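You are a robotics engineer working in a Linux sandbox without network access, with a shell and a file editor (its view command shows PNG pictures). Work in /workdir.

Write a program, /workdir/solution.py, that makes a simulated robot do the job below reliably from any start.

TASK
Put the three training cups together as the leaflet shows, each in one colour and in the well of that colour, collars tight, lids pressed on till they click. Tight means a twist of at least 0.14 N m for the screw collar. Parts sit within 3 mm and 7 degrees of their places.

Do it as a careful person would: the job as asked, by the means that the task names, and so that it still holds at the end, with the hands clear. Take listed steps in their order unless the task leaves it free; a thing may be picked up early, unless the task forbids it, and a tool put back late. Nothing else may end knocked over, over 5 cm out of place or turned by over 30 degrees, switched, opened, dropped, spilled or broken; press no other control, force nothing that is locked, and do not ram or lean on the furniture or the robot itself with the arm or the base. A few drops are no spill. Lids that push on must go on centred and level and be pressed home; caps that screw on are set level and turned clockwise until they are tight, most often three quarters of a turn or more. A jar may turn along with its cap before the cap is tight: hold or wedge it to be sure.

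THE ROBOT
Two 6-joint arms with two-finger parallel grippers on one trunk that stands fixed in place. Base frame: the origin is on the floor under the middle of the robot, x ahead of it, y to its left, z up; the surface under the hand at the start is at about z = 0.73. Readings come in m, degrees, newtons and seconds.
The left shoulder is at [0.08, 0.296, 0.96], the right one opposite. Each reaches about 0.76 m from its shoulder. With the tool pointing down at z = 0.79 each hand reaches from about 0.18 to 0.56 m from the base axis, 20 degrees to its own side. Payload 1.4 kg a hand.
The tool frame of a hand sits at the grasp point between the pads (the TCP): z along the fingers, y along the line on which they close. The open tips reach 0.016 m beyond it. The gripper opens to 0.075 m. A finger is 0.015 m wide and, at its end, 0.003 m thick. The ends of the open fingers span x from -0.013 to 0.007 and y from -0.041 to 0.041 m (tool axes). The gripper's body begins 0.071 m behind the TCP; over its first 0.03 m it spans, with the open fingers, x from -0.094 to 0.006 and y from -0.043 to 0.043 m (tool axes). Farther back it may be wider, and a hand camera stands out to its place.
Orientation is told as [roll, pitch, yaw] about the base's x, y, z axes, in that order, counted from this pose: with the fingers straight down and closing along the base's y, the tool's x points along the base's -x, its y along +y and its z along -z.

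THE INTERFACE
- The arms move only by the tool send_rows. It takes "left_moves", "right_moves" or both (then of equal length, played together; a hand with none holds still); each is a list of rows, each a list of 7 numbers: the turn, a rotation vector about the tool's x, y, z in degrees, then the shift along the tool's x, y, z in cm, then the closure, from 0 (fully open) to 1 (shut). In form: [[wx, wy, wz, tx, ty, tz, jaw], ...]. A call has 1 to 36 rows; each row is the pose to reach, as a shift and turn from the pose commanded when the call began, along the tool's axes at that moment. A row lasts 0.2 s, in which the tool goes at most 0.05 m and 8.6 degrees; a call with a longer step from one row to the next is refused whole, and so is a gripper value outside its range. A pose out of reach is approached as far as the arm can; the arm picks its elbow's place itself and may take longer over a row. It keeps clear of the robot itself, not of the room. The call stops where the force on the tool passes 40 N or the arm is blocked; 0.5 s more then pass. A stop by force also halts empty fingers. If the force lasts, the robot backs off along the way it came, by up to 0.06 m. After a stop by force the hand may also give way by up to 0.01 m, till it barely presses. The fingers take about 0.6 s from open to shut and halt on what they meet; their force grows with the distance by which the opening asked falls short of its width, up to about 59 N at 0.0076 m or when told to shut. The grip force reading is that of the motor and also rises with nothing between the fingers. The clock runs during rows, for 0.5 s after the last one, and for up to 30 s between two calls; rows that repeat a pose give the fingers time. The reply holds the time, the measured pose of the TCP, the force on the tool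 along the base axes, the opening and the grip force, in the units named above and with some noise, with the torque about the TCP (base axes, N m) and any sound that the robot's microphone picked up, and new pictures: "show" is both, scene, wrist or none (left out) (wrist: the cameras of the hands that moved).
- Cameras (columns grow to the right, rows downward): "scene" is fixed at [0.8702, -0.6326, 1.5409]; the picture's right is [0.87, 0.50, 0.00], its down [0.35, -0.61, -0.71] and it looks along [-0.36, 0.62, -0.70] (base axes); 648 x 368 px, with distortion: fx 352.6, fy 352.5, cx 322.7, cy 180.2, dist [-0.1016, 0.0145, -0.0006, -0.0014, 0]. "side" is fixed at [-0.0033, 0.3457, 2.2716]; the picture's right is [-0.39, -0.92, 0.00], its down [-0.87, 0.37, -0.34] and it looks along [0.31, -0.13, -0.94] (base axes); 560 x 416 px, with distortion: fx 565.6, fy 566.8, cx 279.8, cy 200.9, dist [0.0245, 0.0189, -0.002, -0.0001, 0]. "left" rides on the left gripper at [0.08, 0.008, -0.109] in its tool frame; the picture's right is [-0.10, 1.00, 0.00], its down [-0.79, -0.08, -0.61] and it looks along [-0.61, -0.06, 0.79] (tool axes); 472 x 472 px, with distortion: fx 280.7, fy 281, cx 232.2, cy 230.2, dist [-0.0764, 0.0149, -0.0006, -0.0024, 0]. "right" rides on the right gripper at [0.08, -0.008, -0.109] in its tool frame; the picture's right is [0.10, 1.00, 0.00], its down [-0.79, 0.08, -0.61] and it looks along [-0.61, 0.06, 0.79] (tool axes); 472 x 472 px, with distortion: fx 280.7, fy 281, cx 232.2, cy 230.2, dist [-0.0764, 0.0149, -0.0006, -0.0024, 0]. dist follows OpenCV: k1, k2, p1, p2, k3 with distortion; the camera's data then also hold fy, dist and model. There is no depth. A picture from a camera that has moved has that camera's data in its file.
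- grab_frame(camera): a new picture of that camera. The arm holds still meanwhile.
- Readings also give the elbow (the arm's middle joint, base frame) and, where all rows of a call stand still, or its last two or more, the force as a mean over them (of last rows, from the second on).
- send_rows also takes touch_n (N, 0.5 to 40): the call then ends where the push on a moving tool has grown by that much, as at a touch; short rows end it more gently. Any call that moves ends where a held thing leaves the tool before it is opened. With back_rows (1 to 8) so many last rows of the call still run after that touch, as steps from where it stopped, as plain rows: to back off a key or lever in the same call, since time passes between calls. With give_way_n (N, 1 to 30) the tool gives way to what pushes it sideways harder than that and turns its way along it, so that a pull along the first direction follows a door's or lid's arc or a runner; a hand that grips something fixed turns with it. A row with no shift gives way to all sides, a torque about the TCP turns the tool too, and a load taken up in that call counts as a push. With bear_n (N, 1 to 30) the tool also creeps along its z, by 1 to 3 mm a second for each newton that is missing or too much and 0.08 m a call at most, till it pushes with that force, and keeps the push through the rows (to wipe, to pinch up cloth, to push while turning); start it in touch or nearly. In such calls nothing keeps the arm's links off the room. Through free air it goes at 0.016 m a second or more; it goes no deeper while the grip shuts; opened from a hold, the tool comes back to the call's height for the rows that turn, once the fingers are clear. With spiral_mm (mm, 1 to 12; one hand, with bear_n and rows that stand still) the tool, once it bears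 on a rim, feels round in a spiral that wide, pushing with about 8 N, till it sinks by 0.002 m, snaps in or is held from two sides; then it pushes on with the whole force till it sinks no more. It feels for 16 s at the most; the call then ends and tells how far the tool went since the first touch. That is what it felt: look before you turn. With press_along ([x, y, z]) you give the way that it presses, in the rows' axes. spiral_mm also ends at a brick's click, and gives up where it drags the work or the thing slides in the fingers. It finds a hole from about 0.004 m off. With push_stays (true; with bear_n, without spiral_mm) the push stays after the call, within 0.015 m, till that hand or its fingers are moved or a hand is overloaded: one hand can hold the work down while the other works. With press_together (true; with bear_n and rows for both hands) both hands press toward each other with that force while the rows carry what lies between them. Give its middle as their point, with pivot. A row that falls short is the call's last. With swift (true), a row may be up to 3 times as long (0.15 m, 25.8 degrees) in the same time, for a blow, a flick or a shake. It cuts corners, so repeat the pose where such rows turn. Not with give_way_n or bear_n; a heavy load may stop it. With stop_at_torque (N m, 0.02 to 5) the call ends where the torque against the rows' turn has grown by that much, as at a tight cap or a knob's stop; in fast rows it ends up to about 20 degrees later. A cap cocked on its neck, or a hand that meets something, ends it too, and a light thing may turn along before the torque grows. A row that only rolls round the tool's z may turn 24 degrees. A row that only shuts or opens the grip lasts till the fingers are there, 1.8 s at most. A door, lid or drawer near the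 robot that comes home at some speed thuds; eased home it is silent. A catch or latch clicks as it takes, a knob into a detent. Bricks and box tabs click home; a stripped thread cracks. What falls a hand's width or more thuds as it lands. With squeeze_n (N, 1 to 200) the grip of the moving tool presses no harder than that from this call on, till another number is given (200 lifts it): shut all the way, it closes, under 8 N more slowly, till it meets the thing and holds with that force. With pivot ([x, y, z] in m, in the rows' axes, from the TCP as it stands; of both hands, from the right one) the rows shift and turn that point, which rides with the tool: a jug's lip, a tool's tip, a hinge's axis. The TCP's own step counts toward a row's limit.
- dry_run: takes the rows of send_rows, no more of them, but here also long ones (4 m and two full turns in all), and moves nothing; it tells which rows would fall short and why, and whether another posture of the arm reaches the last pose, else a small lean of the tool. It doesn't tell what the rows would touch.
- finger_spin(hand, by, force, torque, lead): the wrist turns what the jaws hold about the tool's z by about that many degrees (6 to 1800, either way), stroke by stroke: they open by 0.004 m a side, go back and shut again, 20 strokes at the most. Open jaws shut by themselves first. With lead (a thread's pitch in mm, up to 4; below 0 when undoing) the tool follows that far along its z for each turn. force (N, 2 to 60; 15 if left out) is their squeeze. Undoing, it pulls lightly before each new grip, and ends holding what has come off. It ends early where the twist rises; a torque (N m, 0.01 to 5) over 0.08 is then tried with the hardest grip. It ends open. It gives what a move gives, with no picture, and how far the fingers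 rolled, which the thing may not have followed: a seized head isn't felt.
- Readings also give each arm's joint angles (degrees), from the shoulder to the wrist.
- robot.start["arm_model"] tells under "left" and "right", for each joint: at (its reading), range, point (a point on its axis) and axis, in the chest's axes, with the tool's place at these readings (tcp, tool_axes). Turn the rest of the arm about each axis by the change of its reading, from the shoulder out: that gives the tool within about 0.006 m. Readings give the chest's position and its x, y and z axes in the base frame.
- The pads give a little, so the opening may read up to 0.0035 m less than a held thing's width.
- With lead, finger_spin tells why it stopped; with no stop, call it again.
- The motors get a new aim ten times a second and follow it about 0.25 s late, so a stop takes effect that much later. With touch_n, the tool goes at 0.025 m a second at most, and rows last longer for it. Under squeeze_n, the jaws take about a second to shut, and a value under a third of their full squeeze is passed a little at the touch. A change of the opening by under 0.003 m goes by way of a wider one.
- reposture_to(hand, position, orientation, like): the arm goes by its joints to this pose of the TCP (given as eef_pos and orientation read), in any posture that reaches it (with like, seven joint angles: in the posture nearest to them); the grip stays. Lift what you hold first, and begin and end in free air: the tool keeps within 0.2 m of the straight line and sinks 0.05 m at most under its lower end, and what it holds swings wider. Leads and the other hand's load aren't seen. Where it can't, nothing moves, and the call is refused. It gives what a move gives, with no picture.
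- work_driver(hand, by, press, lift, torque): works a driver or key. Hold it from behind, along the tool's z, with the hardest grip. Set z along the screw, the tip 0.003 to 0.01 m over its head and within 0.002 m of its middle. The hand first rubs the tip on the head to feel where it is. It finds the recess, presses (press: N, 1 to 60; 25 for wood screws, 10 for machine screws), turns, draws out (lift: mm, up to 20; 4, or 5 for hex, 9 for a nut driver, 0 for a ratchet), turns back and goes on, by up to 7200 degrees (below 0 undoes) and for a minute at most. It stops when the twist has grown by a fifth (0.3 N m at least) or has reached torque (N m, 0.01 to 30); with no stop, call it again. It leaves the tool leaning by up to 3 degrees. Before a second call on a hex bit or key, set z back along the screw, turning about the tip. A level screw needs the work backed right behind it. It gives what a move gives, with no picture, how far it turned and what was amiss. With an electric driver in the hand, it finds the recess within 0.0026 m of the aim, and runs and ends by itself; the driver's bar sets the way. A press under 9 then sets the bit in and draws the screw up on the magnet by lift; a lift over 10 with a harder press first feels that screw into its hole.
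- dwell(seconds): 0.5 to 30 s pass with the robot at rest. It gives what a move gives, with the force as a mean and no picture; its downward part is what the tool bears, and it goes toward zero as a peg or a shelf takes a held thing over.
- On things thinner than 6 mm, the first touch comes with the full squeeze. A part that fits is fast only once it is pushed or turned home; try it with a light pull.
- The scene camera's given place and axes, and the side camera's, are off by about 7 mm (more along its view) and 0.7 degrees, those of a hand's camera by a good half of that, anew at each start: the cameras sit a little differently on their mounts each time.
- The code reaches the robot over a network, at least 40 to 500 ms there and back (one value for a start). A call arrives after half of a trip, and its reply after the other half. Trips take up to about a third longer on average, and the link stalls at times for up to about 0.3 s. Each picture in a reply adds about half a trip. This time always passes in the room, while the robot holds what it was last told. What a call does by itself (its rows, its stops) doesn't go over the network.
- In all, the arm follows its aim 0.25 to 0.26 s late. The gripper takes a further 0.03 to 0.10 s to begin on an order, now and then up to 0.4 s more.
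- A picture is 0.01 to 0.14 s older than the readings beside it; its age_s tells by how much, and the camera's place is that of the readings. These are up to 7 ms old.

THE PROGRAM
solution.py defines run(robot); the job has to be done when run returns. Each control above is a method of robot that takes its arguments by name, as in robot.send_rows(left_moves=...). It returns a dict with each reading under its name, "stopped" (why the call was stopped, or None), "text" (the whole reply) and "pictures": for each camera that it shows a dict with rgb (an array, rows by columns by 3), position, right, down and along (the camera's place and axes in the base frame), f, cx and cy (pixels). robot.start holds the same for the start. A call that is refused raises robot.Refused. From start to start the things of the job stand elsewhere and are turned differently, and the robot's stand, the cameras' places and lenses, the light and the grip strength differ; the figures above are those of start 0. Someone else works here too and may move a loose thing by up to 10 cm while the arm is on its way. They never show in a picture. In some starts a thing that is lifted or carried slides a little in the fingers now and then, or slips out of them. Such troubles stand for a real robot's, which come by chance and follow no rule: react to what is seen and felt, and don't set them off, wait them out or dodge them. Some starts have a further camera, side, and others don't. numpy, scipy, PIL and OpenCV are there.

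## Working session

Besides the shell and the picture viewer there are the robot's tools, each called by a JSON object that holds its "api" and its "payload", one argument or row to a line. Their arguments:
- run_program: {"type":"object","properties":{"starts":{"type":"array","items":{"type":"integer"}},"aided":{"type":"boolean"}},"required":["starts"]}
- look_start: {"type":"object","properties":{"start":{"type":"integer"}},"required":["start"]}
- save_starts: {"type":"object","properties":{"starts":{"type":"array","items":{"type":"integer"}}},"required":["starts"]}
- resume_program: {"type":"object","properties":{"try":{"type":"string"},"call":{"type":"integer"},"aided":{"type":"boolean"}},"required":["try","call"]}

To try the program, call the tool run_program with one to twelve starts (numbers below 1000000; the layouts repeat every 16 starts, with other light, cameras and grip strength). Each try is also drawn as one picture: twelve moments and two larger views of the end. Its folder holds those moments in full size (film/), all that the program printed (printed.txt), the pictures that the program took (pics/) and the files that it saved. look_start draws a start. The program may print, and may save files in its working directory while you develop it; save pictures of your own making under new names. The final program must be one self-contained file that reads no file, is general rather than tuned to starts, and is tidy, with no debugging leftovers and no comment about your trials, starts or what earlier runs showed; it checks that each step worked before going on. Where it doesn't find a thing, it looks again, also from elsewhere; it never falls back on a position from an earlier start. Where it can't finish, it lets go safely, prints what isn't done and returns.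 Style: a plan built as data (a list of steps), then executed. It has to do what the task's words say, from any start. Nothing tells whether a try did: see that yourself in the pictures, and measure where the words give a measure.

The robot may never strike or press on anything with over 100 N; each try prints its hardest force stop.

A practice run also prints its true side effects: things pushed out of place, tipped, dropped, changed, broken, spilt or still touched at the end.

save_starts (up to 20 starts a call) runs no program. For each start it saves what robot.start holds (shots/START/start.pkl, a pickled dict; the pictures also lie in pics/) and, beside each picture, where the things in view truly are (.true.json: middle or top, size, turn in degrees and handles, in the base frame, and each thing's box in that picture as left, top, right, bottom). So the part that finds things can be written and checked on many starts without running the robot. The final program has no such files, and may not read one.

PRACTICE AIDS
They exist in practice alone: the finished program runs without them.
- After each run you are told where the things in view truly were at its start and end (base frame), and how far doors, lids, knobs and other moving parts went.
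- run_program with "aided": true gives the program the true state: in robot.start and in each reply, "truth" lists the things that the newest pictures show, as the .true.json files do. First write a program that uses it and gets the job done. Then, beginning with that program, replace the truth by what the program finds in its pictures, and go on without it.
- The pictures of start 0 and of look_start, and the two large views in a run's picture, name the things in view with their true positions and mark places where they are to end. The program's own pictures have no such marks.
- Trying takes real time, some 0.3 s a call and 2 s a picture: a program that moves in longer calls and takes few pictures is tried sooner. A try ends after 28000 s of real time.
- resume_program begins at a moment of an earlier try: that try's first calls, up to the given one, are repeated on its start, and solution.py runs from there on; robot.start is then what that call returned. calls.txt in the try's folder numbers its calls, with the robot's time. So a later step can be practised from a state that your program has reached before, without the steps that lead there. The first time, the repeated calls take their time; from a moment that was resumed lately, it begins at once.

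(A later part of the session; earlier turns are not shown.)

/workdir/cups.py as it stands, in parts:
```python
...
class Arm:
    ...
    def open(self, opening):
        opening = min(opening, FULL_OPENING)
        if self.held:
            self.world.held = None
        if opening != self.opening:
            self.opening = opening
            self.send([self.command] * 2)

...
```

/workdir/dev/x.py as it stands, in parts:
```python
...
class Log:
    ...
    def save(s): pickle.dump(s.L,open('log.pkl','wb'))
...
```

{"api": "run_program", "payload": {
  "starts": [64,65,66,67,68,69,70,71,72,73,74,75],
  "aided": false
}}

```text
start 64: the program ran to its end; ended at 1587 s after 643 calls; force stops 0; side effects: none; picture: runs/031_start64/film.png
truly, at the start (base frame, m): training cup middle [0.405, 0.454, 0.79], turned -77.0 degrees; handle ring middle [0.656, -0.068, 0.764], turned -144.0 degrees; drinking spout middle [0.367, -0.252, 0.749], turned 122.0 degrees; training cup middle [0.343, 0.296, 0.779], turned 71.0 degrees; handle ring middle [0.578, 0.271, 0.77], turned -17.0 degrees; drinking spout middle [0.346, -0.11, 0.749], turned -109.0 degrees; training cup middle [0.532, 0.405, 0.79], turned 134.0 degrees; handle ring middle [0.342, 0.166, 0.759], turned -153.0 degrees; drinking spout middle [0.379, -0.382, 0.754], turned -5.0 degrees; screw collar middle [0.688, -0.251, 0.75], turned -44.0 degrees; cup lid middle [0.595, -0.383, 0.758], turned 44.0 degrees; screw collar middle [0.685, -0.344, 0.751], turned -126.0 degrees; cup lid middle [0.558, -0.097, 0.758], turned 89.0 degrees; screw collar middle [0.484, -0.358, 0.753], turned 65.0 degrees; cup lid middle [0.515, -0.182, 0.758], turned -132.0 degrees; cup holder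 middle [0.455, 0.04, 0.754], turned -90.0 degrees
truly, at the end (base frame, m): training cup middle [0.454, 0.135, 0.797], turned -104.0 degrees; handle ring middle [0.453, 0.135, 0.802], turned 90.0 degrees; drinking spout middle [0.453, 0.041, 0.859], turned 153.0 degrees; training cup middle [0.453, 0.04, 0.797], turned 53.0 degrees; handle ring middle [0.454, 0.04, 0.802], turned -90.0 degrees; training cup middle [0.454, -0.055, 0.797], turned 67.0 degrees; handle ring middle [0.454, -0.055, 0.802], turned -89.0 degrees; drinking spout middle [0.454, -0.055, 0.859], turned 57.0 degrees; screw collar middle [0.454, 0.135, 0.845], turned -50.0 degrees; cup lid middle [0.454, 0.135, 0.869], turned 104.0 degrees; screw collar middle [0.453, 0.04, 0.845], turned -141.0 degrees; cup lid middle [0.453, 0.04, 0.869], turned 79.0 degrees; screw collar middle [0.454, -0.055, 0.845], turned 67.0 degrees; cup lid middle [0.454, -0.055, 0.869], turned -116.0 degrees; checked tea towel middle [0.274, 0.63, 0.748]; linen basket middle [0.365, 0.635, 0.76], turned -90.0 degrees

start 65: the program ran to its end; ended at 1659 s after 623 calls; force stops 0; side effects: none; picture: runs/031_start65/film.png
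truly, at the start (base frame, m): training cup middle [0.493, 0.282, 0.79], turned -143.0 degrees; handle ring middle [0.59, 0.176, 0.77], turned -114.0 degrees; drinking spout middle [0.343, -0.125, 0.749], turned 169.0 degrees; training cup middle [0.318, 0.346, 0.756], turned -90.0 degrees; handle ring middle [0.6, 0.08, 0.771], turned -90.0 degrees; drinking spout middle [0.656, -0.147, 0.76], turned 121.0 degrees; training cup middle [0.593, 0.275, 0.79], turned -137.0 degrees; handle ring middle [0.651, -0.036, 0.77], turned -19.0 degrees; drinking spout middle [0.48, -0.203, 0.76], turned -140.0 degrees; screw collar middle [0.515, -0.43, 0.753], turned 9.0 degrees; cup lid middle [0.63, -0.226, 0.758], turned -67.0 degrees; screw collar middle [0.612, -0.47, 0.742], turned -19.0 degrees; cup lid middle [0.425, -0.461, 0.753], turned -90.0 degrees; screw collar middle [0.432, -0.31, 0.753], turned -117.0 degrees; cup lid middle [0.35, -0.297, 0.747], turned 108.0 degrees; checked tea towel middle [0.274, 0.58, 0.748]
truly, at the end (base frame, m): training cup middle [0.455, 0.085, 0.797], turned -172.0 degrees; handle ring middle [0.455, 0.084, 0.802], turned -93.0 degrees; drinking spout middle [0.455, 0.084, 0.859], turned -171.0 degrees; training cup middle [0.455, -0.01, 0.797], turned 75.0 degrees; handle ring middle [0.455, -0.01, 0.802], turned -92.0 degrees; drinking spout middle [0.454, -0.107, 0.859], turned 86.0 degrees; training cup middle [0.455, -0.106, 0.797], turned 163.0 degrees; handle ring middle [0.455, -0.106, 0.802], turned -91.0 degrees; drinking spout middle [0.456, -0.01, 0.859], turned -126.0 degrees; screw collar middle [0.455, 0.085, 0.845], turned 21.0 degrees; cup lid middle [0.455, 0.085, 0.869], turned -34.0 degrees; screw collar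 middle [0.455, -0.01, 0.845], turned 21.0 degrees; cup lid middle [0.455, -0.01, 0.869], turned 6.0 degrees; screw collar middle [0.455, -0.106, 0.845], turned -157.0 degrees; cup lid middle [0.455, -0.106, 0.869], turned 138.0 degrees; checked tea towel middle [0.274, 0.58, 0.748]

start 66: the program ran to its end; ended at 1488 s after 615 calls; force stops 0; side effects: none; picture: runs/031_start66/film.png
truly, at the start (base frame, m): training cup middle [0.541, 0.331, 0.79], turned -64.0 degrees; handle ring middle [0.683, -0.169, 0.764], turned 74.0 degrees; drinking spout middle [0.474, -0.263, 0.76], turned 121.0 degrees; training cup middle [0.36, 0.141, 0.779], turned -175.0 degrees; handle ring middle [0.591, 0.216, 0.77], turned 104.0 degrees; drinking spout middle [0.464, -0.423, 0.749], turned -101.0 degrees; training cup middle [0.446, 0.459, 0.79], turned 115.0 degrees; handle ring middle [0.6, 0.04, 0.771], turned -90.0 degrees; drinking spout middle [0.664, -0.276, 0.76], turned -131.0 degrees; screw collar middle [0.357, -0.082, 0.742], turned 150.0 degrees; cup lid middle [0.696, -0.359, 0.753], turned -53.0 degrees; screw collar middle [0.382, -0.38, 0.749], turned -135.0 degrees; cup lid middle [0.35, -0.271, 0.747], turned -20.0 degrees; screw collar middle [0.556, -0.424, 0.742], turned 96.0 degrees; cup lid middle [0.552, -0.263, 0.758], turned 93.0 degrees; cup holder middle [0.455, 0.04, 0.754], turned -90.0 degrees
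truly, at the end (base frame, m): training cup middle [0.455, 0.134, 0.797], turned -86.0 degrees; handle ring middle [0.455, 0.134, 0.802], turned 91.0 degrees; drinking spout middle [0.455, 0.134, 0.859], turned 169.0 degrees; training cup middle [0.455, 0.04, 0.797], turned -171.0 degrees; handle ring middle [0.456, 0.04, 0.802], turned 91.0 degrees; drinking spout middle [0.455, -0.055, 0.859], turned -58.0 degrees; training cup middle [0.455, -0.054, 0.797], turned 39.0 degrees; handle ring middle [0.455, -0.054, 0.802], turned -91.0 degrees; drinking spout middle [0.455, 0.04, 0.859], turned -93.0 degrees; screw collar middle [0.455, 0.134, 0.845], turned 94.0 degrees; cup lid middle [0.455, 0.134, 0.869], turned -5.0 degrees; screw collar middle [0.455, 0.04, 0.845], turned -145.0 degrees; cup lid middle [0.455, 0.04, 0.869], turned 25.0 degrees; screw collar middle [0.455, -0.054, 0.845], turned 124.0 degrees; cup lid middle [0.455, -0.054, 0.869], turned 125.0 degrees; checked tea towel middle [0.274, 0.631, 0.748]

start 67: the program ran to its end; ended at 1777 s after 704 calls; force stops 0; side effects: none; picture: runs/031_start67/film.png
truly, at the start (base frame, m): training cup middle [0.319, 0.412, 0.756], turned -86.0 degrees; handle ring middle [0.6, -0.1, 0.771], turned -90.0 degrees; drinking spout middle [0.371, -0.313, 0.749], turned 56.0 degrees; training cup middle [0.336, 0.209, 0.756], turned 97.0 degrees; handle ring middle [0.612, 0.164, 0.77], turned -105.0 degrees; drinking spout middle [0.375, -0.105, 0.751], turned -171.0 degrees; training cup middle [0.58, 0.329, 0.79], turned 133.0 degrees; handle ring middle [0.6, -0.01, 0.771], turned -90.0 degrees; drinking spout middle [0.344, -0.227, 0.749], turned -63.0 degrees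; screw collar middle [0.52, -0.206, 0.753], turned 57.0 degrees; cup lid middle [0.637, -0.4, 0.758], turned -147.0 degrees; screw collar middle [0.551, -0.382, 0.753], turned 91.0 degrees; cup lid middle [0.523, -0.476, 0.747], turned 43.0 degrees; screw collar middle [0.695, -0.195, 0.749], turned -173.0 degrees; cup lid middle [0.631, -0.305, 0.758], turned -142.0 degrees; cup holder middle [0.455, -0.01, 0.754], turned -90.0 degrees
truly, at the end (base frame, m): training cup middle [0.454, 0.085, 0.797], turned 172.0 degrees; handle ring middle [0.454, 0.084, 0.802], turned -92.0 degrees; drinking spout middle [0.455, -0.106, 0.859], turned 92.0 degrees; training cup middle [0.455, -0.011, 0.797], turned -82.0 degrees; handle ring middle [0.455, -0.011, 0.802], turned -91.0 degrees; drinking spout middle [0.455, 0.085, 0.859], turned -152.0 degrees; training cup middle [0.455, -0.106, 0.797], turned 80.0 degrees; handle ring middle [0.454, -0.106, 0.802], turned -91.0 degrees; screw collar middle [0.454, 0.085, 0.845], turned 61.0 degrees; cup lid middle [0.454, 0.085, 0.869], turned -106.0 degrees; screw collar middle [0.455, -0.011, 0.845], turned 90.0 degrees; cup lid middle [0.455, -0.011, 0.869], turned 130.0 degrees; screw collar middle [0.455, -0.106, 0.845], turned 170.0 degrees; cup lid middle [0.455, -0.106, 0.869], turned -110.0 degrees; checked tea towel middle [0.274, 0.58, 0.748]; linen basket middle [0.365, 0.585, 0.76], turned -90.0 degrees
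set the collar on the pink cup: something is in the way of the right hand

start 68: the program ran to its end; ended at 1738 s after 655 calls; force stops 0; side effects: none; picture: runs/031_start68/film.png
truly, at the start (base frame, m): training cup middle [0.598, 0.347, 0.79], turned -174.0 degrees; handle ring middle [0.6, -0.05, 0.771], turned -90.0 degrees; drinking spout middle [0.588, -0.404, 0.755], turned -9.0 degrees; training cup middle [0.509, 0.408, 0.79], turned -79.0 degrees; handle ring middle [0.59, 0.193, 0.77], turned -70.0 degrees; drinking spout middle [0.591, -0.289, 0.76], turned 77.0 degrees; training cup middle [0.34, 0.232, 0.779], turned 58.0 degrees; handle ring middle [0.677, 0.068, 0.748], turned -108.0 degrees; drinking spout middle [0.66, -0.364, 0.76], turned 160.0 degrees; screw collar middle [0.503, -0.425, 0.742], turned 33.0 degrees; cup lid middle [0.365, -0.213, 0.747], turned 38.0 degrees; screw collar middle [0.53, -0.184, 0.753], turned -88.0 degrees; cup lid middle [0.474, -0.339, 0.758], turned -55.0 degrees; screw collar middle [0.348, -0.034, 0.742], turned 150.0 degrees; cup lid middle [0.653, -0.141, 0.758], turned 41.0 degrees; cup holder middle [0.455, 0.04, 0.754], turned -90.0 degrees
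truly, at the end (base frame, m): training cup middle [0.455, 0.135, 0.797], turned 151.0 degrees; handle ring middle [0.456, 0.135, 0.802], turned -90.0 degrees; drinking spout middle [0.454, -0.055, 0.859], turned 51.0 degrees; training cup middle [0.454, 0.04, 0.797], turned -121.0 degrees; handle ring middle [0.454, 0.039, 0.802], turned -90.0 degrees; drinking spout middle [0.454, 0.135, 0.859], turned 123.0 degrees; training cup middle [0.454, -0.055, 0.797], turned 36.0 degrees; handle ring middle [0.454, -0.056, 0.802], turned -90.0 degrees; drinking spout middle [0.454, 0.039, 0.859], turned -154.0 degrees; screw collar middle [0.455, 0.135, 0.845], turned 118.0 degrees; cup lid middle [0.455, 0.135, 0.869], turned 58.0 degrees; screw collar middle [0.454, 0.04, 0.845], turned -103.0 degrees; cup lid middle [0.454, 0.04, 0.869], turned 0.0 degrees; screw collar middle [0.454, -0.055, 0.845], turned 126.0 degrees; cup lid middle [0.454, -0.055, 0.869], turned 57.0 degrees; checked tea towel middle [0.274, 0.63, 0.748]
put the ring on the pink cup: the pink ring slipped out of the fingers

start 69: the program ran to its end; ended at 1775 s after 661 calls; force stops 0; side effects: none; picture: runs/031_start69/film.png
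truly, at the start (base frame, m): training cup middle [0.329, 0.191, 0.756], turned 91.0 degrees; handle ring middle [0.484, -0.343, 0.77], turned 121.0 degrees; drinking spout middle [0.352, -0.027, 0.749], turned -104.0 degrees; training cup middle [0.594, 0.114, 0.79], turned 150.0 degrees; handle ring middle [0.6, 0.03, 0.771], turned -90.0 degrees; drinking spout middle [0.343, -0.429, 0.749], turned -4.0 degrees; training cup middle [0.519, 0.265, 0.79], turned -90.0 degrees; handle ring middle [0.6, -0.06, 0.771], turned -90.0 degrees; drinking spout middle [0.616, -0.341, 0.76], turned -52.0 degrees; screw collar middle [0.352, -0.325, 0.742], turned -99.0 degrees; cup lid middle [0.416, -0.506, 0.754], turned 6.0 degrees; screw collar middle [0.335, -0.156, 0.742], turned -170.0 degrees; cup lid middle [0.684, -0.264, 0.756], turned -123.0 degrees; screw collar middle [0.52, -0.524, 0.742], turned 66.0 degrees; cup lid middle [0.608, -0.521, 0.747], turned 177.0 degrees; cup holder middle [0.455, -0.06, 0.754], turned -90.0 degrees
truly, at the end (base frame, m): training cup middle [0.453, 0.035, 0.797], turned -128.0 degrees; handle ring middle [0.453, 0.034, 0.802], turned 89.0 degrees; drinking spout middle [0.454, -0.156, 0.859], turned 146.0 degrees; training cup middle [0.454, -0.061, 0.797], turned 134.0 degrees; handle ring middle [0.454, -0.062, 0.802], turned -91.0 degrees; drinking spout middle [0.453, -0.061, 0.859], turned 47.0 degrees; training cup middle [0.454, -0.156, 0.797], turned -139.0 degrees; handle ring middle [0.454, -0.156, 0.802], turned -89.0 degrees; drinking spout middle [0.453, 0.035, 0.859], turned -6.0 degrees; screw collar middle [0.453, 0.035, 0.845], turned -100.0 degrees; cup lid middle [0.453, 0.035, 0.869], turned 112.0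 degrees; screw collar middle [0.454, -0.061, 0.845], turned 162.0 degrees; cup lid middle [0.454, -0.061, 0.869], turned -95.0 degrees; screw collar middle [0.454, -0.156, 0.845], turned 94.0 degrees; cup lid middle [0.454, -0.156, 0.869], turned -131.0 degrees; checked tea towel middle [0.274, 0.53, 0.748]
put a spout on the teal cup: the spout slipped out of the fingers

start 70: the program ran to its end; ended at 8804 s after 3108 calls; force stops 0; side effects: none; picture: runs/031_start70/film.png
truly, at the start (base frame, m): training cup middle [0.347, 0.139, 0.779], turned -91.0 degrees; handle ring middle [0.363, -0.242, 0.759], turned 6.0 degrees; drinking spout middle [0.362, -0.028, 0.749], turned 1.0 degrees; training cup middle [0.549, 0.29, 0.79], turned -3.0 degrees; handle ring middle [0.653, 0.091, 0.764], turned -39.0 degrees; drinking spout middle [0.695, -0.151, 0.751], turned -147.0 degrees; training cup middle [0.526, 0.196, 0.79], turned -127.0 degrees; handle ring middle [0.6, -0.06, 0.771], turned -90.0 degrees; drinking spout middle [0.594, -0.509, 0.754], turned -76.0 degrees; screw collar middle [0.356, -0.431, 0.742], turned 110.0 degrees; cup lid middle [0.661, -0.261, 0.758], turned 115.0 degrees; screw collar middle [0.687, -0.393, 0.75], turned 134.0 degrees; cup lid middle [0.605, -0.344, 0.758], turned -88.0 degrees; screw collar middle [0.546, -0.248, 0.753], turned -177.0 degrees; cup lid middle [0.509, -0.515, 0.747], turned 150.0 degrees; cup holder middle [0.455, -0.06, 0.754], turned -90.0 degrees
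truly, at the end (base frame, m): training cup middle [0.444, 0.125, 0.797], turned -54.0 degrees; handle ring middle [0.444, 0.126, 0.802], turned -172.0 degrees; drinking spout middle [0.476, -0.099, 0.755], turned 56.0 degrees; training cup middle [0.531, 0.066, 0.767], turned -155.0 degrees; handle ring middle [0.536, 0.044, 0.757], turned 136.0 degrees; drinking spout middle [0.587, -0.004, 0.755], turned -85.0 degrees; training cup middle [0.399, -0.059, 0.797], turned 87.0 degrees; handle ring middle [0.399, -0.058, 0.802], turned -64.0 degrees; drinking spout middle [0.332, 0.006, 0.749], turned 1.0 degrees; screw collar middle [0.356, -0.431, 0.742], turned 110.0 degrees; cup lid middle [0.661, -0.261, 0.758], turned 115.0 degrees; screw collar middle [0.688, -0.393, 0.75], turned 134.0 degrees; cup lid middle [0.605, -0.344, 0.758], turned -88.0 degrees; screw collar middle [0.546, -0.248, 0.753], turned -177.0 degrees; cup lid middle [0.509, -0.515, 0.747], turned 150.0 degrees; checked tea towel middle [0.274, 0.53, 0.748]
put a spout on the teal cup: the left hand did not get the grip it meant to
put a spout on the pink cup: the pink cup is nowhere to be seen
put a spout on the pink cup: the pink cup is nowhere to be seen
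put a spout on the pink cup: the holder is nowhere to be seen
put a spout on the pink cup: the pink cup is nowhere to be seen
put a spout on the pink cup: the holder is nowhere to be seen
put a spout on the pink cup: the pink cup is nowhere to be seen
set the collar on the teal cup: the holder is nowhere to be seen
set the collar on the teal cup: the holder is nowhere to be seen
set the collar on the teal cup: the holder is nowhere to be seen
set the collar on the yellow cup: the holder is nowhere to be seen
set the collar on the yellow cup: the holder is nowhere to be seen
set the collar on the yellow cup: the holder is nowhere to be seen
put a spout on the pink cup: the pink cup is nowhere to be seen
put a spout on the pink cup: the pink cup is nowhere to be seen
put a spout on the pink cup: the holder is nowhere to be seen
set the collar on the teal cup: the holder is nowhere to be seen
set the collar on the teal cup: the holder is nowhere to be seen
set the collar on the teal cup: the holder is nowhere to be seen
set the collar on the yellow cup: the holder is nowhere to be seen
set the collar on the yellow cup: the holder is nowhere to be seen
set the collar on the yellow cup: the holder is nowhere to be seen
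set the collar on the teal cup: the holder is nowhere to be seen
set the collar on the teal cup: the holder is nowhere to be seen
set the collar on the teal cup: the holder is nowhere to be seen
set the collar on the yellow cup: the holder is nowhere to be seen
set the collar on the yellow cup: the holder is nowhere to be seen
set the collar on the yellow cup: the holder is nowhere to be seen
Not done: put a spout on the pink cup
Not done: set the collar on the teal cup
Not done: screw the teal collar tight
Not done: set the collar on the yellow cup
Not done: screw the yellow collar tight
Not done: set the collar on the pink cup
Not done: screw the pink collar tight
Not done: set the lid on the teal cup
Not done: press the teal lid till it clicks
Not done: set the lid on the yellow cup
Not done: press the yellow lid till it clicks
Not done: set the lid on the pink cup
Not done: press the pink lid till it clicks
Not done: check the teal cup
Not done: check the yellow cup
Not done: check the pink cup

start 71: the program ran to its end; ended at 2301 s after 900 calls; force stops 0; side effects: none; picture: runs/031_start71/film.png
truly, at the start (base frame, m): training cup middle [0.604, 0.308, 0.79], turned -16.0 degrees; handle ring middle [0.64, -0.108, 0.764], turned -90.0 degrees; drinking spout middle [0.346, -0.299, 0.749], turned -167.0 degrees; training cup middle [0.545, 0.226, 0.79], turned 86.0 degrees; handle ring middle [0.436, 0.287, 0.752], turned 64.0 degrees; drinking spout middle [0.358, -0.224, 0.749], turned -168.0 degrees; training cup middle [0.495, 0.465, 0.79], turned 74.0 degrees; handle ring middle [0.649, 0.071, 0.77], turned -168.0 degrees; drinking spout middle [0.527, -0.153, 0.76], turned -154.0 degrees; screw collar middle [0.355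, -0.075, 0.742], turned -104.0 degrees; cup lid middle [0.607, -0.235, 0.758], turned -11.0 degrees; screw collar middle [0.502, -0.232, 0.753], turned -74.0 degrees; cup lid middle [0.696, -0.19, 0.753], turned 96.0 degrees; screw collar middle [0.456, -0.425, 0.742], turned 141.0 degrees; cup lid middle [0.696, -0.292, 0.753], turned 161.0 degrees; cup holder middle [0.455, 0.04, 0.754], turned -90.0 degrees
truly, at the end (base frame, m): training cup middle [0.455, 0.136, 0.797], turned -51.0 degrees; handle ring middle [0.454, 0.135, 0.802], turned -92.0 degrees; drinking spout middle [0.455, -0.054, 0.859], turned -158.0 degrees; training cup middle [0.455, 0.041, 0.797], turned 17.0 degrees; handle ring middle [0.455, 0.042, 0.802], turned -89.0 degrees; drinking spout middle [0.454, 0.041, 0.859], turned -132.0 degrees; training cup middle [0.455, -0.054, 0.797], turned -25.0 degrees; handle ring middle [0.454, -0.054, 0.802], turned 90.0 degrees; drinking spout middle [0.454, 0.135, 0.859], turned -131.0 degrees; screw collar middle [0.455, 0.136, 0.845], turned -139.0 degrees; cup lid middle [0.455, 0.136, 0.869], turned 34.0 degrees; screw collar middle [0.455, 0.041, 0.845], turned -81.0 degrees; cup lid middle [0.455, 0.041, 0.869], turned 136.0 degrees; screw collar middle [0.455, -0.054, 0.845], turned 170.0 degrees; cup lid middle [0.455, -0.054, 0.869], turned -166.0 degrees; checked tea towel middle [0.274, 0.631, 0.748]
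put the ring on the pink cup: the pink ring does not come to sit
set the collar on the pink cup: the pink collar does not come to sit
set the collar on the pink cup: the pink collar does not come to sit
set the collar on the pink cup: the pink collar does not come to sit

start 72: the program ran to its end; ended at 2708 s after 1063 calls; force stops 0; side effects: none; picture: runs/031_start72/film.png
truly, at the start (base frame, m): training cup middle [0.328, 0.413, 0.756], turned -99.0 degrees; handle ring middle [0.6, -0.05, 0.771], turned -90.0 degrees; drinking spout middle [0.361, 0.04, 0.749], turned -98.0 degrees; training cup middle [0.509, 0.24, 0.79], turned -102.0 degrees; handle ring middle [0.656, 0.23, 0.77], turned 3.0 degrees; drinking spout middle [0.573, -0.33, 0.76], turned 49.0 degrees; training cup middle [0.556, 0.365, 0.79], turned -136.0 degrees; handle ring middle [0.6, 0.04, 0.771], turned -90.0 degrees; drinking spout middle [0.377, -0.325, 0.754], turned -100.0 degrees; screw collar middle [0.427, -0.412, 0.748], turned 106.0 degrees; cup lid middle [0.588, -0.409, 0.754], turned 84.0 degrees; screw collar middle [0.699, -0.271, 0.748], turned 93.0 degrees; cup lid middle [0.489, -0.155, 0.758], turned 169.0 degrees; screw collar middle [0.669, -0.155, 0.753], turned 126.0 degrees; cup lid middle [0.576, -0.192, 0.758], turned -65.0 degrees; cup holder middle [0.455, 0.04, 0.754], turned -90.0 degrees
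truly, at the end (base frame, m): training cup middle [0.456, 0.135, 0.797], turned -167.0 degrees; handle ring middle [0.456, 0.135, 0.802], turned -91.0 degrees; drinking spout middle [0.456, 0.135, 0.859], turned -83.0 degrees; training cup middle [0.455, 0.041, 0.797], turned -120.0 degrees; handle ring middle [0.456, 0.042, 0.802], turned -89.0 degrees; drinking spout middle [0.456, 0.041, 0.859], turned 92.0 degrees; training cup middle [0.456, -0.054, 0.797], turned 168.0 degrees; handle ring middle [0.456, -0.054, 0.802], turned -91.0 degrees; drinking spout middle [0.456, -0.054, 0.859], turned -46.0 degrees; screw collar middle [0.456, 0.135, 0.845], turned -177.0 degrees; cup lid middle [0.456, 0.135, 0.869], turned -176.0 degrees; screw collar middle [0.455, 0.041, 0.845], turned 114.0 degrees; cup lid middle [0.455, 0.041, 0.869], turned 170.0 degrees; screw collar middle [0.456, -0.054, 0.845], turned 95.0 degrees; cup lid middle [0.456, -0.054, 0.869], turned -44.0 degrees; checked tea towel middle [0.274, 0.63, 0.748]
put a spout on the pink cup: the spout slipped out of the fingers
set the collar on the teal cup: the teal collar slipped out of the fingers

start 73: the program ran to its end; ended at 1554 s after 629 calls; force stops 0; side effects: none; picture: runs/031_start73/film.png
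truly, at the start (base frame, m): training cup middle [0.539, 0.527, 0.79], turned -161.0 degrees; handle ring middle [0.658, 0.042, 0.764], turned 139.0 degrees; drinking spout middle [0.434, -0.151, 0.76], turned -69.0 degrees; training cup middle [0.366, 0.412, 0.779], turned 32.0 degrees; handle ring middle [0.645, 0.298, 0.752], turned 152.0 degrees; drinking spout middle [0.365, -0.034, 0.749], turned 71.0 degrees; training cup middle [0.537, 0.34, 0.79], turned -70.0 degrees; handle ring middle [0.341, 0.23, 0.759], turned 171.0 degrees; drinking spout middle [0.644, -0.246, 0.76], turned -149.0 degrees; screw collar middle [0.521, -0.316, 0.748], turned 145.0 degrees; cup lid middle [0.535, -0.159, 0.758], turned 99.0 degrees; screw collar middle [0.4, -0.266, 0.753], turned -116.0 degrees; cup lid middle [0.653, -0.106, 0.758], turned 114.0 degrees; screw collar middle [0.515, -0.075, 0.753], turned 180.0 degrees; cup lid middle [0.348, -0.169, 0.747], turned -170.0 degrees; cup holder middle [0.455, 0.14, 0.754], turned -90.0 degrees
truly, at the end (base frame, m): training cup middle [0.455, 0.234, 0.797], turned 156.0 degrees; handle ring middle [0.454, 0.235, 0.802], turned -88.0 degrees; drinking spout middle [0.455, 0.139, 0.859], turned -48.0 degrees; training cup middle [0.455, 0.139, 0.797], turned -8.0 degrees; handle ring middle [0.456, 0.139, 0.802], turned -90.0 degrees; drinking spout middle [0.455, 0.234, 0.859], turned 112.0 degrees; training cup middle [0.456, 0.045, 0.797], turned -107.0 degrees; handle ring middle [0.456, 0.045, 0.802], turned 89.0 degrees; drinking spout middle [0.456, 0.046, 0.859], turned -124.0 degrees; screw collar middle [0.455, 0.234, 0.845], turned -142.0 degrees; cup lid middle [0.455, 0.234, 0.869], turned 124.0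 degrees; screw collar middle [0.455, 0.139, 0.845], turned -139.0 degrees; cup lid middle [0.455, 0.139, 0.869], turned 138.0 degrees; screw collar middle [0.456, 0.045, 0.845], turned 156.0 degrees; cup lid middle [0.456, 0.045, 0.869], turned -148.0 degrees; checked tea towel middle [0.274, 0.73, 0.748]

start 74: the program ran to its end; ended at 1855 s after 677 calls; force stops 0; side effects: none; picture: runs/031_start74/film.png
truly, at the start (base frame, m): training cup middle [0.681, 0.273, 0.79], turned 173.0 degrees; handle ring middle [0.656, -0.02, 0.756], turned 80.0 degrees; drinking spout middle [0.409, -0.004, 0.749], turned -19.0 degrees; training cup middle [0.387, 0.182, 0.779], turned -55.0 degrees; handle ring middle [0.61, 0.453, 0.77], turned 123.0 degrees; drinking spout middle [0.605, -0.103, 0.76], turned -162.0 degrees; training cup middle [0.403, 0.322, 0.779], turned 67.0 degrees; handle ring middle [0.592, 0.155, 0.756], turned -162.0 degrees; drinking spout middle [0.4, -0.098, 0.749], turned -77.0 degrees; screw collar middle [0.561, -0.216, 0.753], turned 126.0 degrees; cup lid middle [0.528, -0.316, 0.747], turned 68.0 degrees; screw collar middle [0.61, -0.311, 0.749], turned -148.0 degrees; cup lid middle [0.41, -0.211, 0.747], turned -58.0 degrees; screw collar middle [0.507, -0.067, 0.753], turned 143.0 degrees; cup lid middle [0.668, -0.224, 0.758], turned -81.0 degrees; cup holder middle [0.505, 0.14, 0.754], turned -90.0 degrees
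truly, at the end (base frame, m): training cup middle [0.504, 0.235, 0.797], turned 154.0 degrees; handle ring middle [0.505, 0.234, 0.802], turned -88.0 degrees; drinking spout middle [0.504, 0.234, 0.859], turned 28.0 degrees; training cup middle [0.506, 0.139, 0.797], turned -14.0 degrees; handle ring middle [0.506, 0.139, 0.802], turned -90.0 degrees; drinking spout middle [0.506, 0.139, 0.859], turned -138.0 degrees; training cup middle [0.504, 0.045, 0.797], turned -135.0 degrees; handle ring middle [0.505, 0.045, 0.802], turned -90.0 degrees; drinking spout middle [0.505, 0.044, 0.859], turned 139.0 degrees; screw collar middle [0.505, 0.235, 0.845], turned 117.0 degrees; cup lid middle [0.505, 0.235, 0.869], turned 61.0 degrees; screw collar middle [0.506, 0.139, 0.845], turned -117.0 degrees; cup lid middle [0.506, 0.139, 0.869], turned -23.0 degrees; screw collar middle [0.504, 0.045, 0.845], turned -67.0 degrees; cup lid middle [0.504, 0.045, 0.869], turned -42.0 degrees; checked tea towel middle [0.324, 0.73, 0.748]

start 75: the program ran to its end; ended at 1515 s after 599 calls; force stops 0; side effects: none; picture: runs/031_start75/film.png
truly, at the start (base frame, m): training cup middle [0.57, 0.272, 0.79], turned 5.0 degrees; handle ring middle [0.6, 0.0, 0.771], turned -90.0 degrees; drinking spout middle [0.519, -0.36, 0.751], turned 170.0 degrees; training cup middle [0.531, 0.47, 0.79], turned -127.0 degrees; handle ring middle [0.6, 0.18, 0.771], turned -90.0 degrees; drinking spout middle [0.62, -0.367, 0.749], turned 62.0 degrees; training cup middle [0.487, 0.308, 0.79], turned -33.0 degrees; handle ring middle [0.6, 0.09, 0.771], turned -90.0 degrees; drinking spout middle [0.35, -0.3, 0.749], turned 63.0 degrees; screw collar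 middle [0.499, -0.273, 0.753], turned -79.0 degrees; cup lid middle [0.685, -0.241, 0.756], turned -92.0 degrees; screw collar middle [0.687, -0.128, 0.75], turned 72.0 degrees; cup lid middle [0.376, -0.19, 0.754], turned -127.0 degrees; screw collar middle [0.353, -0.094, 0.742], turned 128.0 degrees; cup lid middle [0.519, -0.185, 0.758], turned -29.0 degrees; cup holder middle [0.455, 0.09, 0.754], turned -90.0 degrees
truly, at the end (base frame, m): training cup middle [0.456, 0.184, 0.797], turned -2.0 degrees; handle ring middle [0.455, 0.185, 0.802], turned -92.0 degrees; drinking spout middle [0.454, 0.09, 0.859], turned -136.0 degrees; training cup middle [0.454, 0.09, 0.797], turned -171.0 degrees; handle ring middle [0.454, 0.09, 0.802], turned -90.0 degrees; drinking spout middle [0.455, -0.005, 0.859], turned -74.0 degrees; training cup middle [0.455, -0.006, 0.797], turned 114.0 degrees; handle ring middle [0.456, -0.006, 0.802], turned 91.0 degrees; drinking spout middle [0.456, 0.184, 0.859], turned 119.0 degrees; screw collar middle [0.456, 0.184, 0.845], turned -68.0 degrees; cup lid middle [0.456, 0.184, 0.869], turned -47.0 degrees; screw collar middle [0.454, 0.09, 0.845], turned 46.0 degrees; cup lid middle [0.454, 0.09, 0.869], turned -84.0 degrees; screw collar middle [0.455, -0.006, 0.845], turned -97.0 degrees; cup lid middle [0.455, -0.006, 0.869], turned -17.0 degrees; checked tea towel middle [0.274, 0.68, 0.748]
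```

View /workdir/runs/031_start70/film.png

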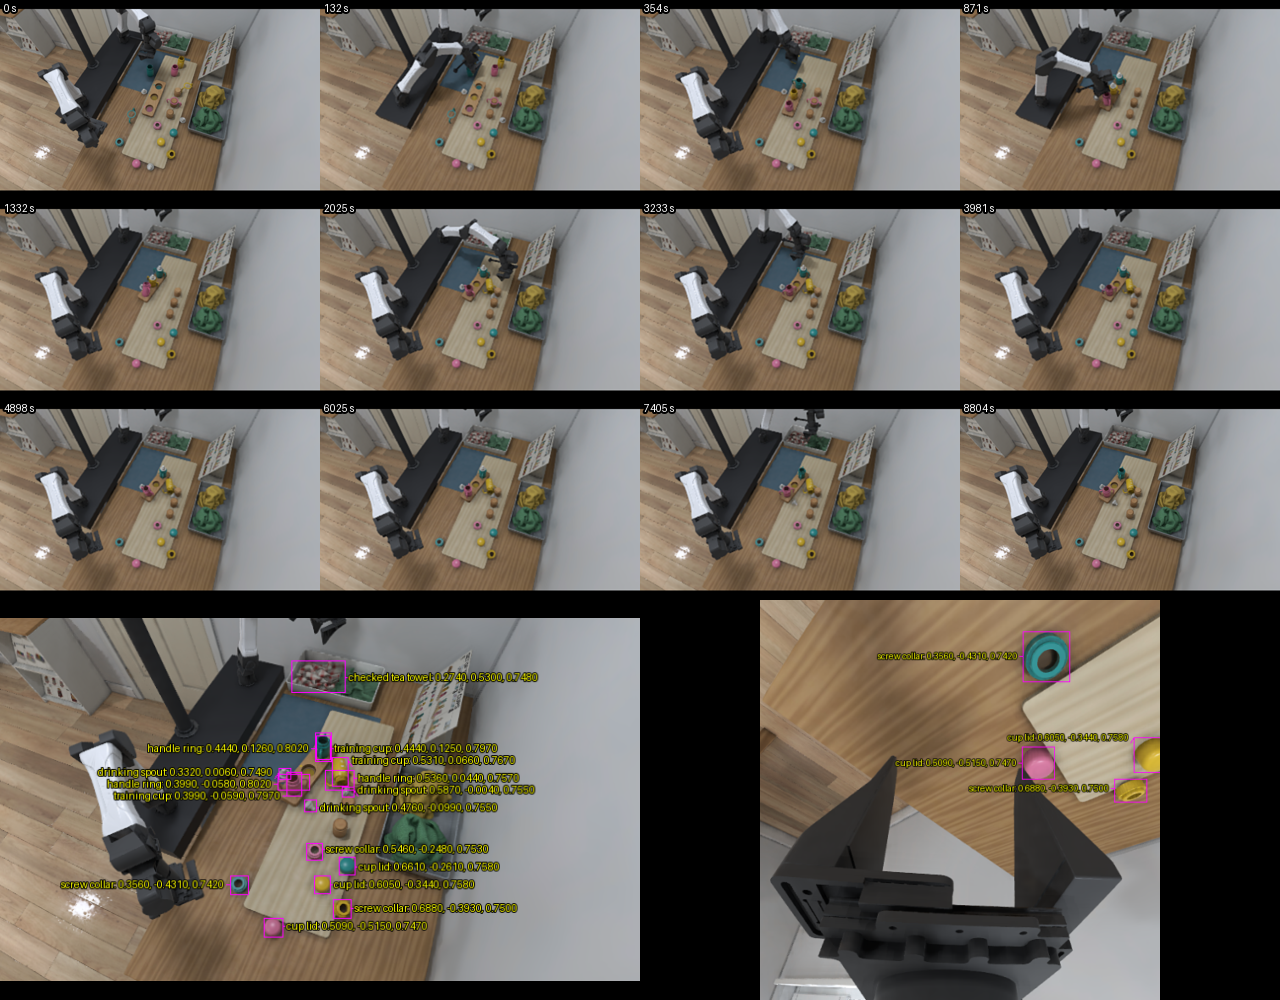

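```bash
cd /workdir; ls runs/031_start70 runs/031_start70/film; ls runs/031_start70/pics | wc -l; head -c 1500 runs/031_start70/calls.txt; cat dev/wrap.py; cat rl.py
```

```text
runs/031_start70:
calls.txt
film
film.png
pics
printed.txt
solution.py

runs/031_start70/film:
00_0s.png
01_132s.png
02_354s.png
03_871s.png
04_1332s.png
05_2025s.png
06_3233s.png
07_3981s.png
08_4898s.png
09_6025s.png
10_7405s.png
11_8804s.png
2376
1 2.9 s send_rows
2 5.5 s send_rows
3 6.5 s send_rows
4 9.1 s send_rows
5 10.1 s send_rows
6 13.1 s send_rows
7 14.0 s send_rows
8 16.8 s send_rows
9 17.8 s send_rows
10 20.6 s send_rows
11 21.6 s send_rows
12 31.3 s send_rows
13 35.9 s send_rows
14 36.9 s send_rows
15 39.6 s send_rows
16 40.6 s send_rows
17 43.3 s send_rows
18 44.3 s send_rows
19 47.0 s send_rows
20 48.0 s send_rows
21 50.7 s send_rows
22 51.6 s send_rows
23 54.6 s send_rows
24 55.6 s send_rows
25 71.2 s send_rows
26 76.1 s send_rows
27 77.0 s send_rows
28 82.0 s send_rows
29 84.6 s send_rows
30 87.2 s send_rows
31 89.4 s send_rows
32 90.3 s send_rows
33 97.4 s send_rows
34 98.5 s send_rows
35 101.8 s send_rows
36 103.2 s send_rows
37 105.5 s send_rows
38 106.5 s send_rows
39 116.6 s send_rows
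40 123.2 s send_rows
41 124.1 s send_rows
42 129.1 s send_rows
43 131.7 s send_rows
44 134.2 s send_rows
45 137.0 s send_rows
46 139.0 s send_rows
47 139.9 s send_rows
48 144.7 s send_rows
49 145.6 s send_rows
50 149.3 s send_rows
51 150.2 s send_rows
52 158.5 s send_rows
53 162.1 s send_rows
54 163.0 s send_rows
55 164.9 s send_rows
56 167.2 s send_rows
57 168.2 s send_rows
58 174.7 s send_rows
59 176.1 s send_rows
60 180.3 s send_rows
61 181.3 s send_rows
62 186.5 s send_rows
63 189.0 s send_rows
64 191.8 s send_rows
65 193.7 s send_rows
66 194.7 s send_rows
67 201.6 s send_rows
68 202.6 s send_rows
69 206.6 s send_rows
70 207.6 s send_rows
71 211.2 s send_rows
72 212.1 s send_rows
73 220.7 s send_rows
74 224.3 s sen"""dev wrapper: traces cups.py, saves snapshots for resume"""
import sys,os,time,pickle,re,traceback,builtins,json
os.environ['OMP_NUM_THREADS']=os.environ['OPENBLAS_NUM_THREADS']='1'
sys.path.insert(0,'/workdir')
import numpy as np,cv2
cv2.setNumThreads(1)
import cups as C
from cups import *
KIND={'training cup':'cup','handle ring':'ring','drinking spout':'spout','screw collar':'collar','cup lid':'lid','cup holder':'holder'}
MID={'cup':.049,'ring':-.0245,'spout':.019,'collar':.0125,'lid':.0175,'holder':.0135}
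def mid(p): return p.pose[:3,3]+p.pose[:3,2]*MID[p.kind]
def f1(a,k=1000): return '['+' '.join('%.1f'%(v*k) for v in a)+']'
class Rob:
    def __init__(s,r,n=0): s.r=r;s.start=r.start;s.Refused=r.Refused;s.n=n;s.last=r.start;s.log=open('log.pk','wb')
    def send_rows(s,**k):
        r=s.r.send_rows(**k);s.n+=1;s.last=r
        q={a:b for a,b in r.items() if a!='pictures'};q['pictures']={c:{a:b for a,b in p.items() if a!='rgb'} for c,p in r.get('pictures',{}).items()}
        pickle.dump((s.n,k,q),s.log);s.log.flush()
        ex=[l for l in r['text'].split('\n') if not re.match(r'(left_|right_|chest|time_s|taken|stops so far|truth|(left|right) joints allow)',l)]
        if ex: say('   !!',*ex)
        return r
    def reposture_to(s,**k):
        try: r=s.r.reposture_to(**k)
        except s.Refused as e: s.n+=1;say('   !! regain refused',e);raise
        s.n+=1;s.last=dict(r,truth=s.last.get('truth',[]));say('    regain',r['stopped']);return r
F=None;R=None;T0=time.time()
def say(*a): builtins.print(R.n,'%.0fs'%R.last['time_s'],*a,file=F,flush=True)
def truth_of(p):
    c=[t for t in R.last.get('truth',[]) if KIND.get(t['name'])==p.kind]
    if not c or p.pose is None: return None
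    t=min(c,key=lambda t:np.linalg.norm(mid(p)-t['centre']))
    return t if np.linalg.norm(mid(p)-t['centre'])<.03 else None
def show(p):
    if p.pose is None: return f'{p} LOST'
    t=truth_of(p)
    return f"{p} {f1(p.pose[:3,3])} t{tilt_of(p.pose)/DEG:.1f} h{heading_of(p.pose)/DEG:.0f} "+('q%.2f/%d'%(p.seen.quality,p.seen.count) if p.seen else 'UNSEEN')+(f" err{f1(mid(p)-t['centre'])} T{t['tilt']} Y{t['yaw']}" if t else '')
FOCUS=[];EXTRA=[]
def patch(cls,name,pre=None,post=None):
    f=getattr(cls,name)
    def g(*a,**k):
        if pre: pre(*a,**k)
        r=f(*a,**k)
        if post: post(r,*a,**k)
        return r
    setattr(cls,name,g)
def desc(side,M):
    q,d=joints(side,M);return f'{side[0]} {f1(M[:3,3])} q{np.round(q[3:]/DEG).astype(int)} d{d:.3f} lean{math.acos(-M[2,2])/DEG:.0f}'
def focus(job):
    out=[]
    for k in EXTRA or FOCUS:
        p=k if isinstance(k,Part) else job.world.holder if k[0]=='holder' else job.chosen.get(k)
        if p: out.append(p)
    return out
def install(job):
    w=job.world;old={}
    def obs_pre(s,v):
        old.clear();old.update({p:p.pose is not None and p.middle for p in s.parts})
        if SAVE: pickle.dump(s,open('w/%04d_%s.pk'%(R.n,v.side),'wb'))
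    def obs_post(r,s,v):
        ch=[('+' if old[p] is False else '-' if p.pose is None else '~')+str(p) for p in s.parts if (old[p] is False)!=(p.pose is None) or p.pose is not None and p is not s.held and np.linalg.norm(p.middle-old[p])>.012]
        say('  look',v.side[0],*ch,'|',' | '.join(show(p) for p in focus(job)),*(['grip',f1(offset(s.grip,s.hold.grip)[:3]),f1(offset(s.grip,s.hold.grip)[3:],1/DEG),'w%.1f'%(v.opening*1000)] if s.held else []))
    patch(World,'observe',obs_pre,obs_post)
    for nm in ('transfer','slanted'): patch(Planner,nm,None,lambda r,s,p,*a,nm=nm,**k:say(' NOPLAN',show(p)) if r is None else say(' plan',nm[0],show(p),desc(r.side,p.pose@r.grasp.pose),'b%.0f w%.0f c%.1f'%(math.acos(-r.grasp.pose[2,2])/DEG,r.grasp.width*1000,r.cost),'->',r.rest is not None and f1(r.rest[:3,3])))
    patch(Planner,'placing',None,lambda r,s,*a:say(' placing',None if r is None else desc(w.hold.side,r@inverse(w.grip))))
    patch(Planner,'stroke',None,lambda r,s,*a:say(' stroke',r[0],f1(r[1:],1/DEG)))
    patch(Arm,'creep',None,lambda r,s,*p,**k:say('    creep',*k,f1(s.error(p[-1])[:3]),f1(s.error(p[-1])[3:],1/DEG),'F',s.reply[s.side+'_contact_force']))
    patch(Arm,'travel',None,lambda r,s,p:say('    travel',desc(s.side,p),f1(s.error(p)[:3])))
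    patch(Arm,'close',None,lambda r,s,*a:say('    closed %.1f'%(s.width*1000)))
    patch(Job,'twist',None,lambda r,s,arm,h,a,b,f,**k:say('   twist %.2f %.2f F%d'%(a,b,f),k,bool(r)))
    patch(Job,'recover',lambda s:say('PRINT recover',repr(sys.exc_info()[1])[:0] if 0 else '',sys.exc_info()[1]) if EXTRA else 0)
    patch(Job,'let_go',lambda s,arm:say('    let go'))
    patch(Job,'advance',lambda s,p,c=None:(EXTRA.clear(),c is None and (EXTRA.append(p),say('PRINT moving away',p))));patch(Job,'put_aside',lambda s,*a:say('PRINT put aside',s.world.held))
SAVE=True
def main(robot,resume=None,stop=None,only=None,after=None):
    global F,R,FOCUS
    F=open('out.txt','w');R=Rob(robot);os.makedirs('w',exist_ok=True)
    C.print=lambda *a:(say('PRINT',*a),sys.exc_info()[0] not in (None,Trouble) and traceback.print_exc(file=F))
    job=Job(R);first=0
    if resume:
        first,R.n,w,arms,ch=pickle.load(open(resume,'rb'));job.world=w;job.chosen=ch
        for s,d in arms.items(): job.arms[s].__dict__.update(d,world=w,reply=robot.start)
    install(job);att=Job.attempt;steps=[s for st in C.PLAN for s in st]
    def attempt(j,step):
        i=steps.index(step) if step in steps else 99
        if i<first or stop and i>=stop or only and i not in only: return True
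        pickle.dump((i,R.n,j.world,{s:{k:v for k,v in a.__dict__.items() if k not in('robot','world','reply')} for s,a in j.arms.items()},j.chosen),open('w/step%02d_%d.pk'%(i,R.n),'wb'))
        a=step.arguments;c=step.colour;EXTRA.clear()
        FOCUS[:]=[] if c is None else [(a[0],c),(SEATS[a[0]].base,c)] if len(a)==2 else [('collar',c),('ring',c),('cup',c)] if 'screw' in step.text else [('lid',c),('collar',c)]+[('ring',c)]*('check' in step.text)
        say('=====',i,step.text,'real %.0f cpu %.0f'%(time.time()-T0,time.process_time()));r=att(j,step)
        if i==0:
            for p in j.world.parts: say('   ',show(p))
        return r
    Job.attempt=attempt;C.Job=type('J',(),{'__new__':lambda *a:job})
    try:
        C.run(R)
        if after: after(job)
    except Exception: traceback.print_exc(file=F)
    say('END real %.0f cpu %.0f'%(time.time()-T0,time.process_time()))
    for p in job.world.parts: say('   ',show(p))
import pickle,glob,numpy as np,sys
from cups import *
np.set_printoptions(precision=2,suppress=True,linewidth=200)
def rundir(run): return glob.glob(f'runs/{run}')[0] if glob.glob(f'runs/{run}') else glob.glob(f'runs/{run}*')[0]
def calls(run):
    f=open(rundir(run)+'/log.pk','rb');L=[]
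    while True:
        try: L.append(pickle.load(f))
        except EOFError: return L
```

```bash
cd /workdir; python3 - <<'EOF'
from PIL import Image
import glob
fs=sorted(glob.glob('runs/031_start70/film/*.png'))[:6]
ims=[Image.open(f) for f in fs];print(ims[0].size)
W,H=ims[0].size
c=[i.crop((int(W*.35),int(H*.15),int(W*.75),int(H*.85))).resize((int(W*.4*2.4),int(H*.7*2.4)),Image.LANCZOS) for i in ims]
w,h=c[0].size;o=Image.new('RGB',(3*w,2*h))
for k,i in enumerate(c): o.paste(i,(k%3*w,k//3*h))
o.save('v/a.png');print(o.size)
EOF
ls runs/031_start70/pics | head -8; cat runs/031_start70/pics/001_left.json | head -50; head -c 600 runs/031_start70/printed.txt
```

```text
(640, 400)
(1842, 1344)
000_left.json
000_left.png
000_right.json
000_right.png
000_scene.json
000_scene.png
000_side.json
000_side.png
put a spout on the teal cup: the left hand did not get the grip it meant to
put a spout on the pink cup: the pink cup is nowhere to be seen
put a spout on the pink cup: the pink cup is nowhere to be seen
put a spout on the pink cup: the holder is nowhere to be seen
put a spout on the pink cup: the pink cup is nowhere to be seen
put a spout on the pink cup: the holder is nowhere to be seen
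put a spout on the pink cup: the pink cup is nowhere to be seen
set the collar on the teal cup: the holder is nowhere to be seen
set the collar on the teal cup: the holder is nowhere to be seen
set the collarcat: runs/031_start70/pics/001_left.json: No such file or directory
```

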